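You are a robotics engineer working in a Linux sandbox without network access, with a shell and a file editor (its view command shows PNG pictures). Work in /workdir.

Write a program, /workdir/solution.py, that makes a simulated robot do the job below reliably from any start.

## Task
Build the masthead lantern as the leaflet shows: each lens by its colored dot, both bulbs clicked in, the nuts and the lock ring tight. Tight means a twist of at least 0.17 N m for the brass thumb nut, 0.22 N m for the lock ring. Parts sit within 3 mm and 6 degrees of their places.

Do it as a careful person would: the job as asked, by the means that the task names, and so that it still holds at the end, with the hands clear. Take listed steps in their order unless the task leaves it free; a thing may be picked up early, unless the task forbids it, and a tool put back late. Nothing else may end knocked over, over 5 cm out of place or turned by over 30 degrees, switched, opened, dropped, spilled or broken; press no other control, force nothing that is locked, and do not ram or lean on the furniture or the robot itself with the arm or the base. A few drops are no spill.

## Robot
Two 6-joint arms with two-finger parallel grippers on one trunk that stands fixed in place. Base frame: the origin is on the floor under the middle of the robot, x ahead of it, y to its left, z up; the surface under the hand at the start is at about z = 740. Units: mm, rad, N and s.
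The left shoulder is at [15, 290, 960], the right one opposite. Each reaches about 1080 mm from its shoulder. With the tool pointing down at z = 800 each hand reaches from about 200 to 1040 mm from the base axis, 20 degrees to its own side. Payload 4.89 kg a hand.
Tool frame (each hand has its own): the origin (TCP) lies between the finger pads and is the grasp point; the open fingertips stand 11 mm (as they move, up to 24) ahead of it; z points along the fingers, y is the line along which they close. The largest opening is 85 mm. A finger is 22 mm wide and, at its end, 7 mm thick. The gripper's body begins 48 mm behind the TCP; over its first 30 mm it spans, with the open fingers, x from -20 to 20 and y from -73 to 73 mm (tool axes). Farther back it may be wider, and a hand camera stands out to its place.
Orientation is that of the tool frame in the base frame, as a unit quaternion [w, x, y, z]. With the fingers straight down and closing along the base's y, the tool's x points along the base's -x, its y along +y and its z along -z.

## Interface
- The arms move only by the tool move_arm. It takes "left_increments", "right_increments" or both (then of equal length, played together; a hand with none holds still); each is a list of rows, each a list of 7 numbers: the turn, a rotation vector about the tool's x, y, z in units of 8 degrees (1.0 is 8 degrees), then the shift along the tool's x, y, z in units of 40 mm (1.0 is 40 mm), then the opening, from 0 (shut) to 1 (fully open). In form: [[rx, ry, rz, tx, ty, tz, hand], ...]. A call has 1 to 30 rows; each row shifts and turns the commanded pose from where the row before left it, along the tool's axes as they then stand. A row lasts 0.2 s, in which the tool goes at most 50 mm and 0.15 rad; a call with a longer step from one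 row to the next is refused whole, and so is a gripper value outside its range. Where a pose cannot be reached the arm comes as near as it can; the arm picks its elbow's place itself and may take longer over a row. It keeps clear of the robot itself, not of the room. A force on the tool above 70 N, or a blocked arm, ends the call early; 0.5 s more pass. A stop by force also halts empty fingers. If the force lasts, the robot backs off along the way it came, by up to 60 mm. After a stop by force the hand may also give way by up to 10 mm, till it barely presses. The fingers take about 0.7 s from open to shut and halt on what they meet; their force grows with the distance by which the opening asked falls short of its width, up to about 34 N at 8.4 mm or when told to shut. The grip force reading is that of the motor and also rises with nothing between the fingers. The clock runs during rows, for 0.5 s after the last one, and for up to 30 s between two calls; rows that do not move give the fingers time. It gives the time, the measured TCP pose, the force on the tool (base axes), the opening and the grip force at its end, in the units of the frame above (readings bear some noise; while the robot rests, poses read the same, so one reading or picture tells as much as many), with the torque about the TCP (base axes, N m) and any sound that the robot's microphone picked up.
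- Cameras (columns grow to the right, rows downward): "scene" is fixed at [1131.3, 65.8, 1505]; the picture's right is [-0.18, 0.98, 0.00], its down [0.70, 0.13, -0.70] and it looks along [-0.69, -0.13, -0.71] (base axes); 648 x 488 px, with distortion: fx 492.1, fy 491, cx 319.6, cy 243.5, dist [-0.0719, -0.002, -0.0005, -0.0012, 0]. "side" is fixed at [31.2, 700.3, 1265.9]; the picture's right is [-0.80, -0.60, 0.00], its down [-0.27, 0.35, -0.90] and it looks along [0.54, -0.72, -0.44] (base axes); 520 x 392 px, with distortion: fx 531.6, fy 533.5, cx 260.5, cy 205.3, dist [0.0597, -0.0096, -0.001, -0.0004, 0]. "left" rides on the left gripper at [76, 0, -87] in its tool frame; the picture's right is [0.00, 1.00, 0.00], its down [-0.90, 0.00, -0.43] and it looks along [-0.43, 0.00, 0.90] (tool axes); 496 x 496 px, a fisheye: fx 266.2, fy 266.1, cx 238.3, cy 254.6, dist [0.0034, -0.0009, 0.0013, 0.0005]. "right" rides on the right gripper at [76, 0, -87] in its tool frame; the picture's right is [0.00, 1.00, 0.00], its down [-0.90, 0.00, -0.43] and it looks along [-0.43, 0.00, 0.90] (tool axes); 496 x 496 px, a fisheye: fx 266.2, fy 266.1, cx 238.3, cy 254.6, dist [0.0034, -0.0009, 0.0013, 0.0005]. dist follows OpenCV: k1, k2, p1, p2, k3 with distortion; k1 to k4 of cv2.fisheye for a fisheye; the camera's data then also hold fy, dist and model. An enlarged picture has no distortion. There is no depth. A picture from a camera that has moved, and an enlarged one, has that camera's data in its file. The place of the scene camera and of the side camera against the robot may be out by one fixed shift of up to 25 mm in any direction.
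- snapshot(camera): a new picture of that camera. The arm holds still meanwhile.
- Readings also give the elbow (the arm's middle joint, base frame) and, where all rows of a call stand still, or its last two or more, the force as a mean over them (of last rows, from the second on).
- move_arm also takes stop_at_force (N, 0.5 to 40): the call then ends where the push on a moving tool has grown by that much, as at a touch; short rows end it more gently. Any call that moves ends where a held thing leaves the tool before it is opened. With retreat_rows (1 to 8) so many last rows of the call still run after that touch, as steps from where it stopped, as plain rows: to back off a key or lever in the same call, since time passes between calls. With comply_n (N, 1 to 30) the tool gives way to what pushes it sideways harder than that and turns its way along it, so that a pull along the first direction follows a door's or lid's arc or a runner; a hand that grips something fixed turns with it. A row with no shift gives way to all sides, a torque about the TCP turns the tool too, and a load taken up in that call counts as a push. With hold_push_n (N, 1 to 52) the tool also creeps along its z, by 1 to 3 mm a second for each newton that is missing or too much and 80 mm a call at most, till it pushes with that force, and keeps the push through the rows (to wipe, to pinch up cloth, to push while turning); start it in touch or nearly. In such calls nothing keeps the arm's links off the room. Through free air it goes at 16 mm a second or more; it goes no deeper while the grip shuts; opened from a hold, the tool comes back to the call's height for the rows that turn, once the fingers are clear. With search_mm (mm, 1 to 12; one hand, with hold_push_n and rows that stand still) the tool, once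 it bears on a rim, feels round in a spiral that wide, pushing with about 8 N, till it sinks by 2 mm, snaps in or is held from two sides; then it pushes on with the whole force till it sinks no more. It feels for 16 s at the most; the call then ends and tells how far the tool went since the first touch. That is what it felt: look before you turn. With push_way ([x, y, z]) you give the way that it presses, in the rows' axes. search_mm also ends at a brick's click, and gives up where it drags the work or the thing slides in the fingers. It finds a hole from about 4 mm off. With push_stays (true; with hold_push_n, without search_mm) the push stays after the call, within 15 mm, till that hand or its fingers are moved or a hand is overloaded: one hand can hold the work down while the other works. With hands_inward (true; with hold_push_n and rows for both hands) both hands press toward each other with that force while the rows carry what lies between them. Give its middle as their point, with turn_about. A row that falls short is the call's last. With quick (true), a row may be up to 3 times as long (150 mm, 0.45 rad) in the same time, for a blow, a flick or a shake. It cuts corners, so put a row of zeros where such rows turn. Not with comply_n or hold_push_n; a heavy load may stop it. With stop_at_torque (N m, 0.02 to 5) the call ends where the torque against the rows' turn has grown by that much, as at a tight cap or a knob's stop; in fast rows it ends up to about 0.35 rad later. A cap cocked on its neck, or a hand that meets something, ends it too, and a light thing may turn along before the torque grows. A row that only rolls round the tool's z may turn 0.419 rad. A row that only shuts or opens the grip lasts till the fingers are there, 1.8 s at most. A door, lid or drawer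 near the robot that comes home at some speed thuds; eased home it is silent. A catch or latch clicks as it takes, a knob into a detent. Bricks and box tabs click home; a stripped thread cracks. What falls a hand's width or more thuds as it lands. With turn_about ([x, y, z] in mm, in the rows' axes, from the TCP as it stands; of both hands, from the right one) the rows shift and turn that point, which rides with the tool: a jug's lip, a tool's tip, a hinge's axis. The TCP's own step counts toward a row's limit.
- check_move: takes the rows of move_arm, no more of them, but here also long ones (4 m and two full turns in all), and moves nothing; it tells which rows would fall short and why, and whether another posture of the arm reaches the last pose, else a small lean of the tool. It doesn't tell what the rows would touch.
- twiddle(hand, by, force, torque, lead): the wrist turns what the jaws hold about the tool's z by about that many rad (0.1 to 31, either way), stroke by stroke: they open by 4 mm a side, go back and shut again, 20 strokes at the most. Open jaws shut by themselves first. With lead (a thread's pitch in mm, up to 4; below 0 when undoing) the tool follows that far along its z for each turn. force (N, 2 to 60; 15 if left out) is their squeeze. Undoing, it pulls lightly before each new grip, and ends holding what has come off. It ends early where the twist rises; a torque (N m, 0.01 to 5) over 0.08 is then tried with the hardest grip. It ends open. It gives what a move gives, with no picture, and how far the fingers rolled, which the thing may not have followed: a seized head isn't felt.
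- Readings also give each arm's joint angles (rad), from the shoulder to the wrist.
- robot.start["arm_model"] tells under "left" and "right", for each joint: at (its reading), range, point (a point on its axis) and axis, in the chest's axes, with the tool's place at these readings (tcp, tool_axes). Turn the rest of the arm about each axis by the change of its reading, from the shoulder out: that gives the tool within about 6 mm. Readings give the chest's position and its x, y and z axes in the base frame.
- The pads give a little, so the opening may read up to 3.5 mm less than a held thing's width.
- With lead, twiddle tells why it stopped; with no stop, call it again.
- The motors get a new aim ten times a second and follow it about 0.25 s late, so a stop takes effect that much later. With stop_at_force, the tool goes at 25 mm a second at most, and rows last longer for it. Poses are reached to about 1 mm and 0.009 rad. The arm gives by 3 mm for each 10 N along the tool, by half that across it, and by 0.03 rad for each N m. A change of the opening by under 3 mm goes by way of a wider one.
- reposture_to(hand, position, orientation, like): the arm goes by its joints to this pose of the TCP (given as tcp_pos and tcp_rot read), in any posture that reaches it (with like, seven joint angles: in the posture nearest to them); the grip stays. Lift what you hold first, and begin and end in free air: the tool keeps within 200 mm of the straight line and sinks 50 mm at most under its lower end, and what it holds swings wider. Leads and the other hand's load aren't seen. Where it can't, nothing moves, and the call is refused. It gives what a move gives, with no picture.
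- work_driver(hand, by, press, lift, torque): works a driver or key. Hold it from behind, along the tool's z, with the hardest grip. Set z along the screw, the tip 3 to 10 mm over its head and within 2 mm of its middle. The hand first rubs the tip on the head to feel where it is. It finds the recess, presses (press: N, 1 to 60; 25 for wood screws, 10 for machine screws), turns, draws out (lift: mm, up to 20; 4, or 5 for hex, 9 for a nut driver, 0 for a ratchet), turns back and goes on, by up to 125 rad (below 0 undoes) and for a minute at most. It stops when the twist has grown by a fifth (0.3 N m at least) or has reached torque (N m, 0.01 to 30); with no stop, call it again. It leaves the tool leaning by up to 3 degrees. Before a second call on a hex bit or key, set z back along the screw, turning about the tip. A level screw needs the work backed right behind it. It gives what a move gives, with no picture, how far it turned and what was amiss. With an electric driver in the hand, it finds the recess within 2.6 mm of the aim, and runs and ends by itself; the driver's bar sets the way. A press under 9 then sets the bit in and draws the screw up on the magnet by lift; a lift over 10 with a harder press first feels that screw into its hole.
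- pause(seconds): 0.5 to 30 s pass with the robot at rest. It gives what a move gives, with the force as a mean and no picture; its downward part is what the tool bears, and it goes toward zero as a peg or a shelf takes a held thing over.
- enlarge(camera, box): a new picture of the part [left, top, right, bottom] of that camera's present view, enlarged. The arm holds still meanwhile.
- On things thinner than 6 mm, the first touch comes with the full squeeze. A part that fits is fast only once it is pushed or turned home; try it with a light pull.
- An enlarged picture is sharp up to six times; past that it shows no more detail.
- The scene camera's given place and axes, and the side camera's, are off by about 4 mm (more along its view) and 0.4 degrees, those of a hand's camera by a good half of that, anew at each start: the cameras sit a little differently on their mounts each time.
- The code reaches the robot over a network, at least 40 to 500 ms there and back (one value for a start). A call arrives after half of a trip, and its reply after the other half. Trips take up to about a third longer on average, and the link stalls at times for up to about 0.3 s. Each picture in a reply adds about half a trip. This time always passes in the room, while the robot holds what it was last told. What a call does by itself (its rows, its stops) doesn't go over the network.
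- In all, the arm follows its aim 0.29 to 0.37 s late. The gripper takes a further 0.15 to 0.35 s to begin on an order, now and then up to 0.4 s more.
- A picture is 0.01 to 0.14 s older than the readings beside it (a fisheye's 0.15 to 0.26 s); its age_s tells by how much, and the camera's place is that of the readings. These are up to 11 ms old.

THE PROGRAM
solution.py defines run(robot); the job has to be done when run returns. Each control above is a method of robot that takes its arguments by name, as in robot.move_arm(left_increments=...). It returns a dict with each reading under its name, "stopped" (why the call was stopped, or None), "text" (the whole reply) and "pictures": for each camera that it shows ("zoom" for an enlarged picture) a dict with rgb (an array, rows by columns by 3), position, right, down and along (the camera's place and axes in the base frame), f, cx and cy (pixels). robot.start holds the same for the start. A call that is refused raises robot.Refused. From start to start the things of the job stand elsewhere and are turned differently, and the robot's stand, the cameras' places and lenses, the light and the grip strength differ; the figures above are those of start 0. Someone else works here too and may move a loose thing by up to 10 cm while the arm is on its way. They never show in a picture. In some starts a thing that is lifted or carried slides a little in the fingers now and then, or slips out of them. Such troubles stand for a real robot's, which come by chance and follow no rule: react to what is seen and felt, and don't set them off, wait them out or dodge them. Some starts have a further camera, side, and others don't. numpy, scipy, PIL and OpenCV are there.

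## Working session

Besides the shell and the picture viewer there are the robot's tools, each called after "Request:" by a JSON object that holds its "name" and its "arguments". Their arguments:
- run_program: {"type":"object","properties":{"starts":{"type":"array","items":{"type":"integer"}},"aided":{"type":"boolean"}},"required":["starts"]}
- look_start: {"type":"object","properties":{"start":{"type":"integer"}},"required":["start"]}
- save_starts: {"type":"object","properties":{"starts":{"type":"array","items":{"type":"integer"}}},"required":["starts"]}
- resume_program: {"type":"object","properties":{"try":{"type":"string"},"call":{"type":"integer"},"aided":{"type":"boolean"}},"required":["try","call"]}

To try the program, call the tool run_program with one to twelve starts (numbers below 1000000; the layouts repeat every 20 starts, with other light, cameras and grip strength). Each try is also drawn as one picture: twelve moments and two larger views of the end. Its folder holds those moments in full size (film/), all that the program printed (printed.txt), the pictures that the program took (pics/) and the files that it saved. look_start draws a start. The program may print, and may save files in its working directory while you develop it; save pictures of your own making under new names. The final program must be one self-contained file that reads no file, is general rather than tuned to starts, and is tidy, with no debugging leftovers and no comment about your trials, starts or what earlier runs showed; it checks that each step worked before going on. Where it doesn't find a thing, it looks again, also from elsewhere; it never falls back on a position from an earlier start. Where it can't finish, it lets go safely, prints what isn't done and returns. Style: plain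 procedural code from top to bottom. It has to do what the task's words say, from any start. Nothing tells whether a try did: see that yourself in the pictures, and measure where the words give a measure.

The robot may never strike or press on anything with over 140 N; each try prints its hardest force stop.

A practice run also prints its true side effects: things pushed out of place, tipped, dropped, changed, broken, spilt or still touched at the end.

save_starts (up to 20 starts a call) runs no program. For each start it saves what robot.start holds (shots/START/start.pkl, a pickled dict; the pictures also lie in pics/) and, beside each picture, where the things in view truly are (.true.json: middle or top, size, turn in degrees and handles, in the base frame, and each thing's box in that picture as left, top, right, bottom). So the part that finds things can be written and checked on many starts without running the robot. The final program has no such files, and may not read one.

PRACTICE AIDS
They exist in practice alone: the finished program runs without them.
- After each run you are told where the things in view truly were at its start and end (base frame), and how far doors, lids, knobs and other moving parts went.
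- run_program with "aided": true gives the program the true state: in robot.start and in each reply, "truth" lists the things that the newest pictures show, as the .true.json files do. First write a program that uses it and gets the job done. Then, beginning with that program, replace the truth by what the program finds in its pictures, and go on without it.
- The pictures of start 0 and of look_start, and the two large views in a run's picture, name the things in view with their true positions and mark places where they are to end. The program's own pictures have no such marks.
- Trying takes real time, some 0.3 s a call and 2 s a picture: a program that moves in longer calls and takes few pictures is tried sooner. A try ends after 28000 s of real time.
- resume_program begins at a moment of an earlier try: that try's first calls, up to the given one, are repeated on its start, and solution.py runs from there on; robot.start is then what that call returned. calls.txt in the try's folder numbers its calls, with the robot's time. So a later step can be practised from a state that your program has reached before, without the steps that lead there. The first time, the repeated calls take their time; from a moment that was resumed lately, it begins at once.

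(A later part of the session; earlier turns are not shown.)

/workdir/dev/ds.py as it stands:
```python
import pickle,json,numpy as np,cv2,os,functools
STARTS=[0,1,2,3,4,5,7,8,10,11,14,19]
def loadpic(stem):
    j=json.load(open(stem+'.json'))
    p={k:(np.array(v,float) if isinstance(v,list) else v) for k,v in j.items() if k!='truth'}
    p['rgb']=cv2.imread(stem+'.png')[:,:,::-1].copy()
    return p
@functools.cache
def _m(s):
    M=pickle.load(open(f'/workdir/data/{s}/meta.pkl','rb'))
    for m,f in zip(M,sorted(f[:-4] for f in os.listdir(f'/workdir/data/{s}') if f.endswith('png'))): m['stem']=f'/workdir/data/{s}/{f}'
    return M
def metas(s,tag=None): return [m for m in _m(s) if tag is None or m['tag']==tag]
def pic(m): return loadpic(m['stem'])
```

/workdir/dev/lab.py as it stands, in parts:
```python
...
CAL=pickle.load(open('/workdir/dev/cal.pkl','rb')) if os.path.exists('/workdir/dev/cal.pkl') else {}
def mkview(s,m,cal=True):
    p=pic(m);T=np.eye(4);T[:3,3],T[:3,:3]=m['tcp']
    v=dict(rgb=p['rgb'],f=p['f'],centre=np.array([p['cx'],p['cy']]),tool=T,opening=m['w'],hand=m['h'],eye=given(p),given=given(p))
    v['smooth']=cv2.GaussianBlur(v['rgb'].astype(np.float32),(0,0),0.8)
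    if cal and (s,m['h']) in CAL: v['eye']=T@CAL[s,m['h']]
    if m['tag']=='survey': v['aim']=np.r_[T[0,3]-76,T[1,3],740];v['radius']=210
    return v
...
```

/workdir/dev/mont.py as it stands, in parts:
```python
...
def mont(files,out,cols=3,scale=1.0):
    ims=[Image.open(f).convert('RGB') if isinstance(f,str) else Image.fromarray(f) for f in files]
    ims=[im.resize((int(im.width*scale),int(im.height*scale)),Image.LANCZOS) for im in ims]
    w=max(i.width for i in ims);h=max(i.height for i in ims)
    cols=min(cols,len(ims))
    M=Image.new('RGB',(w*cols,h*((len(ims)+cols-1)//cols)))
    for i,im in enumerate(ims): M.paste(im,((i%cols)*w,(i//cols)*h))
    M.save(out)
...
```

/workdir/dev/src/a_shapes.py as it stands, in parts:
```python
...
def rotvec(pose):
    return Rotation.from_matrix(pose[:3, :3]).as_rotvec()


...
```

View /workdir/tmp/a.png

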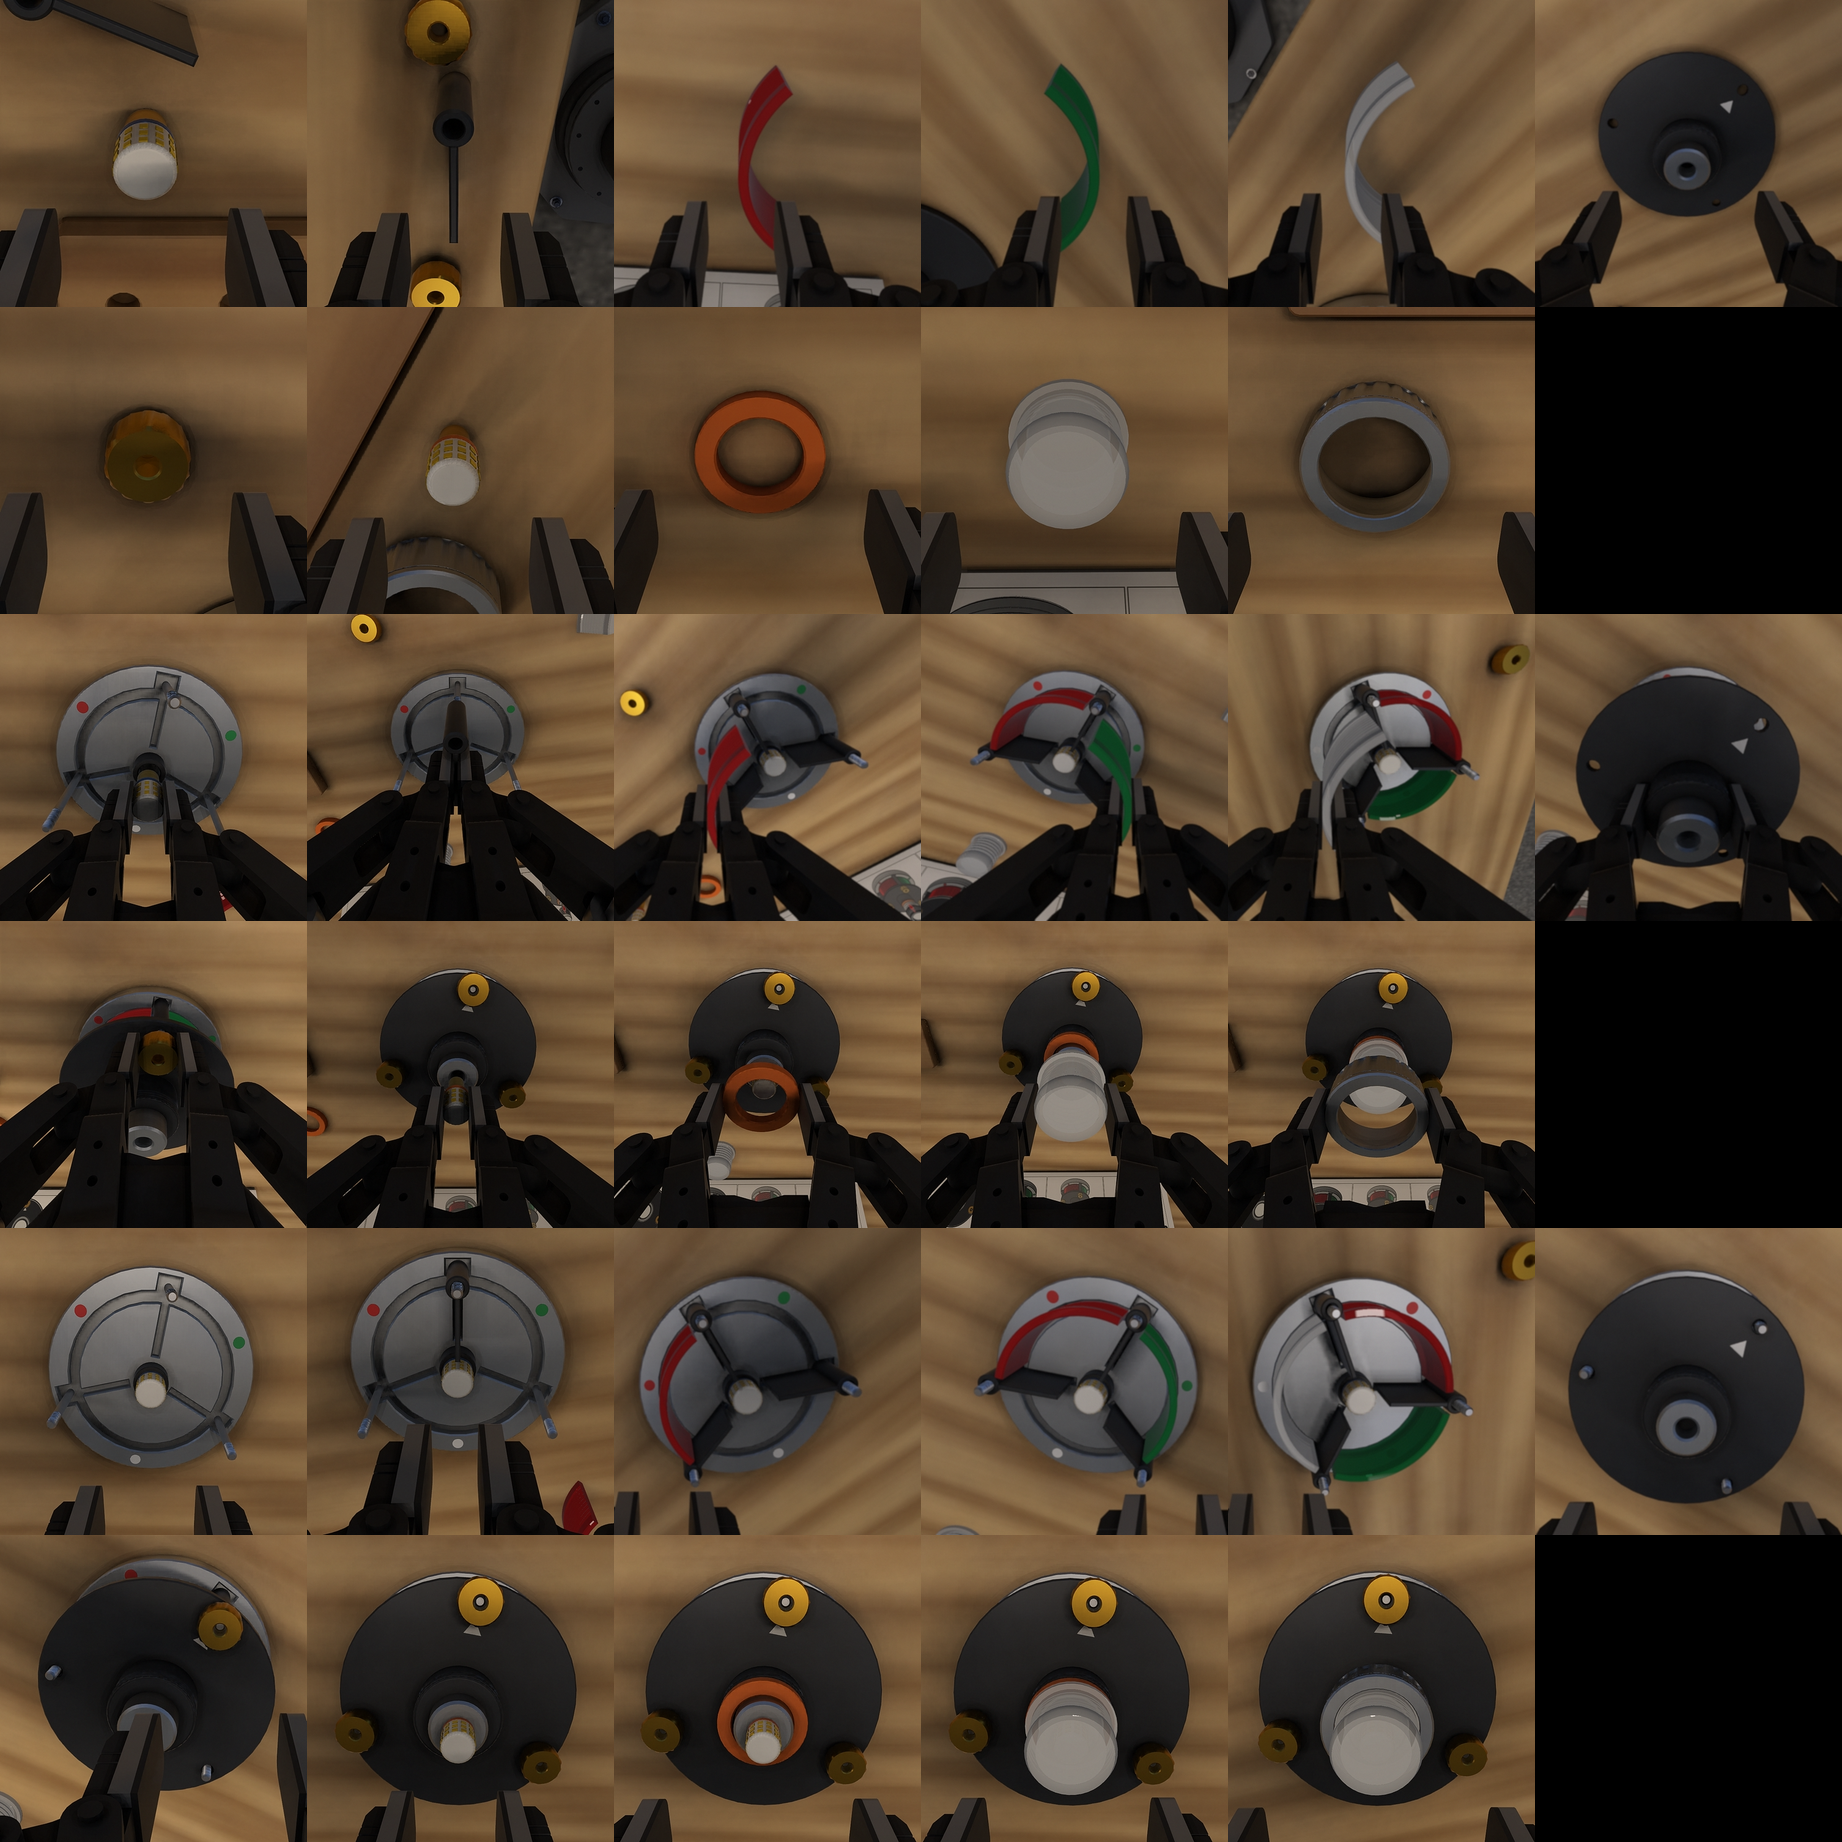

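```bash
cd /workdir && cat > tmp/u3.py <<'E'
from lab import *
for s in STARTS[:6]:
    for h in('left','right'):
        m=[m for m in metas(s,'calib') if m['h']==h][0];v=mkview(s,m)
        G=inv(NOMINAL_MOUNT)@inv(v['tool'])@v['given'];C=inv(NOMINAL_MOUNT)@CAL[s,h]
        print(s,h,G[:3,3],np.degrees(rotvec(G)),C[:3,3],np.degrees(rotvec(C)))
for s in (0,1,2,7):
    st=pickle.load(open(f'shots/{s}/start.pkl','rb'));print(list(st['pictures']),st['pictures']['left']['rgb'].shape,st['pictures']['left']['f'],st['left_tcp_pos'],st['right_tcp_pos'],st['chest position'])
print(list(st))
E
./py tmp/u3.py; sed -n '/^def run/,$p' solution.py; grep -h -A1 twiddle runs/011_start3/log.txt | cut -c1-330 | tail -12; ls runs/011_start3/pics | head -12
```

```text
0 left [ 0.75 -0.53  0.19] [ 0.01  0.07 -0.05] [-1.26 -0.97 -1.24] [ 0.03  0.18 -0.03]
0 right [ 0.73  0.17 -0.3 ] [-0.02  0.12 -0.06] [-1.25  2.27  3.29] [-0.12  0.13  0.03]
1 left [ 0.6  -0.13  0.05] [-0.   -0.03  0.05] [ 1.02 -0.96  0.15] [-0.05 -0.06  0.21]
1 right [ 1.1   0.13 -0.27] [-0.02 -0.02  0.05] [0.34 3.54 1.  ] [-0.02 -0.05  0.  ]
2 left [-0.4  -0.49  0.1 ] [-0.02  0.04 -0.01] [ 1.03  0.28 -3.95] [-0.12  0.1  -0.04]
2 right [-0.5  -0.64 -0.97] [0.   0.06 0.  ] [0.41 0.16 1.49] [-0.04 -0.05  0.09]
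3 left [-0.6   0.23  0.44] [-0.03 -0.03 -0.09] [ 0.18 -0.46 -1.47] [-0.01  0.22 -0.07]
3 right [-1.2  -0.09  0.18] [-0.02 -0.02 -0.09] [ 1.78  1.26 -2.21] [-0.14 -0.06  0.18]
4 left [ 0.1  -0.4  -0.08] [-0.05  0.03 -0.11] [-1.36 -0.55  1.82] [ 0.03 -0.03  0.04]
4 right [ 0.15 -0.41 -0.25] [-0.01  0.02 -0.09] [1.55 1.45 1.26] [ 0.19 -0.45  0.1 ]
5 left [-0.6   0.5   0.57] [0.04 0.09 0.03] [-0.25 -2.16 -0.11] [ 0.24 -0.14  0.33]
5 right [-1.5   0.22 -0.  ] [0.05 0.1  0.02] [-0.59  2.35 -1.12] [ 0.04 -0.26  0.27]
['scene', 'right', 'left', 'side'] (496, 496, 3) 266.2 [549.7, 109.0, 1091.9] [533.7, -411.0, 1014.9] [0.2, -0.1, 959.9]
['scene', 'right', 'left', 'side'] (496, 496, 3) 266.2 [635.0, 419.3, 1077.3] [561.2, -228.2, 1007.9] [0.0, -0.0, 960.1]
['scene', 'right', 'left', 'side'] (496, 496, 3) 266.2 [571.8, 159.0, 1016.7] [583.9, -286.5, 994.4] [0.1, -0.1, 960.2]
['scene', 'right', 'left', 'side'] (496, 496, 3) 266.2 [535.1, 305.4, 1083.7] [646.2, -247.3, 1073.8] [-0.0, 0.2, 959.9]
['stopped', 'text', 'time_s', 'left_tcp_pos', 'left_tcp_rot', 'left_ft_force', 'left_moment', 'left_width', 'left_grip_force', 'left_joint angles', 'left_elbow', 'right_tcp_pos', 'right_tcp_rot', 'right_ft_force', 'right_moment', 'right_width', 'right_grip_force', 'right_joint angles', 'right_elbow', 'chest position', 'chest axes', 'pictures', 'arm_model']
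def run(robot):
    init(robot)
    for h,p in(('left',[264,420,790]),('left',[264,300,790]),('left',[300,420,790]),('right',[264,-400,790]),('right',[758,228,790]),('right',[640,280,920]),('right',[264,0,790]),('right',[200,0,900])): chk(h,p,DOWN)
    P=np.array([450,-50,920.])
    RA=Rx(np.radians(45))@Rz(np.pi/2)@DOWN
    RB=Rx(np.radians(-45))@Rz(np.pi/2)@DOWN
    S['grip']['right']=19/85;S['grip']['left']=30/85
    go('left',P+[0,250,80],DOWN)
    go('right',P-RA[:,2]*20,RA)
    go('left',P-RB[:,2]*100,RB)
    go('left',P-RB[:,2]*38,RB,5,stop_at_force=5)
    print(S['r']['text'])
    sz(P+[0,0,60],200)
    call('snapshot',camera='left');call('snapshot',camera='right')
    go('left',P-RB[:,2]*150,RB)
    RA=Rx(np.radians(45))@Rz(np.radians(30))@DOWN
    RB=Rx(np.radians(-45))@DOWN
    S['grip']['right']=48/85;S['grip']['left']=18/85
    go('right',P-RA[:,2]*15,RA)
    Q=P+RA[:,0]*22*(-1)
    go('left',Q-RB[:,2]*150,RB)
    go('left',Q-RB[:,2]*32,RB,5,stop_at_force=5)
    print(S['r']['text'])
    sz(P+[0,0,60],200);sz(P+[0,0,30],100)
    if 'side' in robot.start['pictures']: sz(P+[0,0,60],200,'side')
    call('snapshot',camera='left');call('snapshot',camera='right')
   MOVED brass thumb nut [549.0, 110.0, 822.0] -48.0 -> [549.0, 110.0, 819.0] 24.0 0 hand [549.3 109.9 840.6] [548.8 109.8 839.2]
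--
346 t1096.3 twiddle [548.8 109.3 837. ] e [ 0.  -0.5 -2.2] [-0.5  0.5  0.3] F [0.03, -0.02, 0.0] [-0.01, -0.06, 0.0] w 35.1 0.0  ['fingers rolled: 15.708', 'strokes: 6']
  T [549.0, 110.0, 817.0] -155.0 [516.0, 60.0, 779.0] -101.0
347 t1131.8 twiddle [549.  110.4 837. ] e [0.2 1.1 0. ] [  0.2   1.2 136. ] F [-0.03, 0.19, -0.09] [0.0, -0.02, -0.01] w 35.5 0.0 the twist at the wrist rose to the torque asked for ['fingers rolled: 4.59', 'strokes: 4', 'stopped: the twist at the wrist rose to the torque asked for']
  T [549.0, 110.0, 816.0] -77.0 [516.0, 60.0, 779.0] -101.0
--
448 t1382.0 twiddle [515.7  59.9 849.5] e [ 0.  -0.1 -5.4] [  -0.3   -0.3 -119.4] F [-0.05, -0.3, 0.19] [-0.03, -0.02, -0.03] w 71.7 0.0  ['fingers rolled: 17.802', 'strokes: 7']
   MOVED lock ring [516.0, 60.0, 842.0] -74.0 -> [516.0, 60.0, 837.0] -15.0 0 hand [515.7  60.  854.9] [515.7  59.9 849.5]
--
449 t1406.6 twiddle [515.9  59.7 848.4] e [ 0.2 -0.2 -1.1] [  0.1   0.1 103.8] F [-0.03, 0.06, -0.06] [0.0, 0.01, 0.02] w 71.4 0.0 the twist at the wrist rose to the torque asked for ['fingers rolled: 1.065', 'strokes: 3', 'stopped: the twist at the wrist rose to the torque asked for']
   MOVED light screen [475.0, 68.0, 778.0] 169.0 -> [477.0, 74.0, 778.0] 160.0 0 hand [515.7  59.9 849.5] [515.9  59.7 848.4]
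000_left.json
000_left.png
000_right.json
000_right.png
000_scene.json
000_scene.png
000_side.json
000_side.png
005_zoom.json
005_zoom.png
007_zoom.json
007_zoom.png
```

```bash
cd /workdir && cat > tmp/u4.py <<'E'
from lab import *
ims=[]
for s in STARTS:
    for m in metas(s,'pick'):
        t=m['truth'][m['i']]
        if t['tilt']>3 or t['foot_top_z'][0]>742:
            print(s,t['name'],t['centre'],t['yaw'],t['tilt'],t['foot_top_z']);ims.append(pic(m)['rgb'])
mont(ims,'tmp/a.png',5,0.75)
E
./py tmp/u4.py
```

```text
0 light screen [541.0, -196.0, 778.0] 93.0 0 [754.0, 802.0]
2 light screen [721.0, 22.0, 772.0] 89.0 0 [748.0, 796.0]
4 light screen [425.0, -168.0, 751.0] -154.0 90 [738.0, 763.0]
8 light screen [528.0, 19.0, 778.0] -135.0 0 [754.0, 802.0]
8 light screen [529.0, -131.0, 778.0] 101.0 0 [754.0, 802.0]
11 wide bulb [601.0, -230.0, 749.0] -104.0 90 [736.0, 762.0]
14 light screen [756.0, 254.0, 744.0] -179.0 90 [735.0, 754.0]
19 light screen [450.0, -144.0, 758.0] -33.0 90 [749.0, 767.0]
19 light screen [478.0, 123.0, 744.0] -174.0 90 [735.0, 754.0]
```

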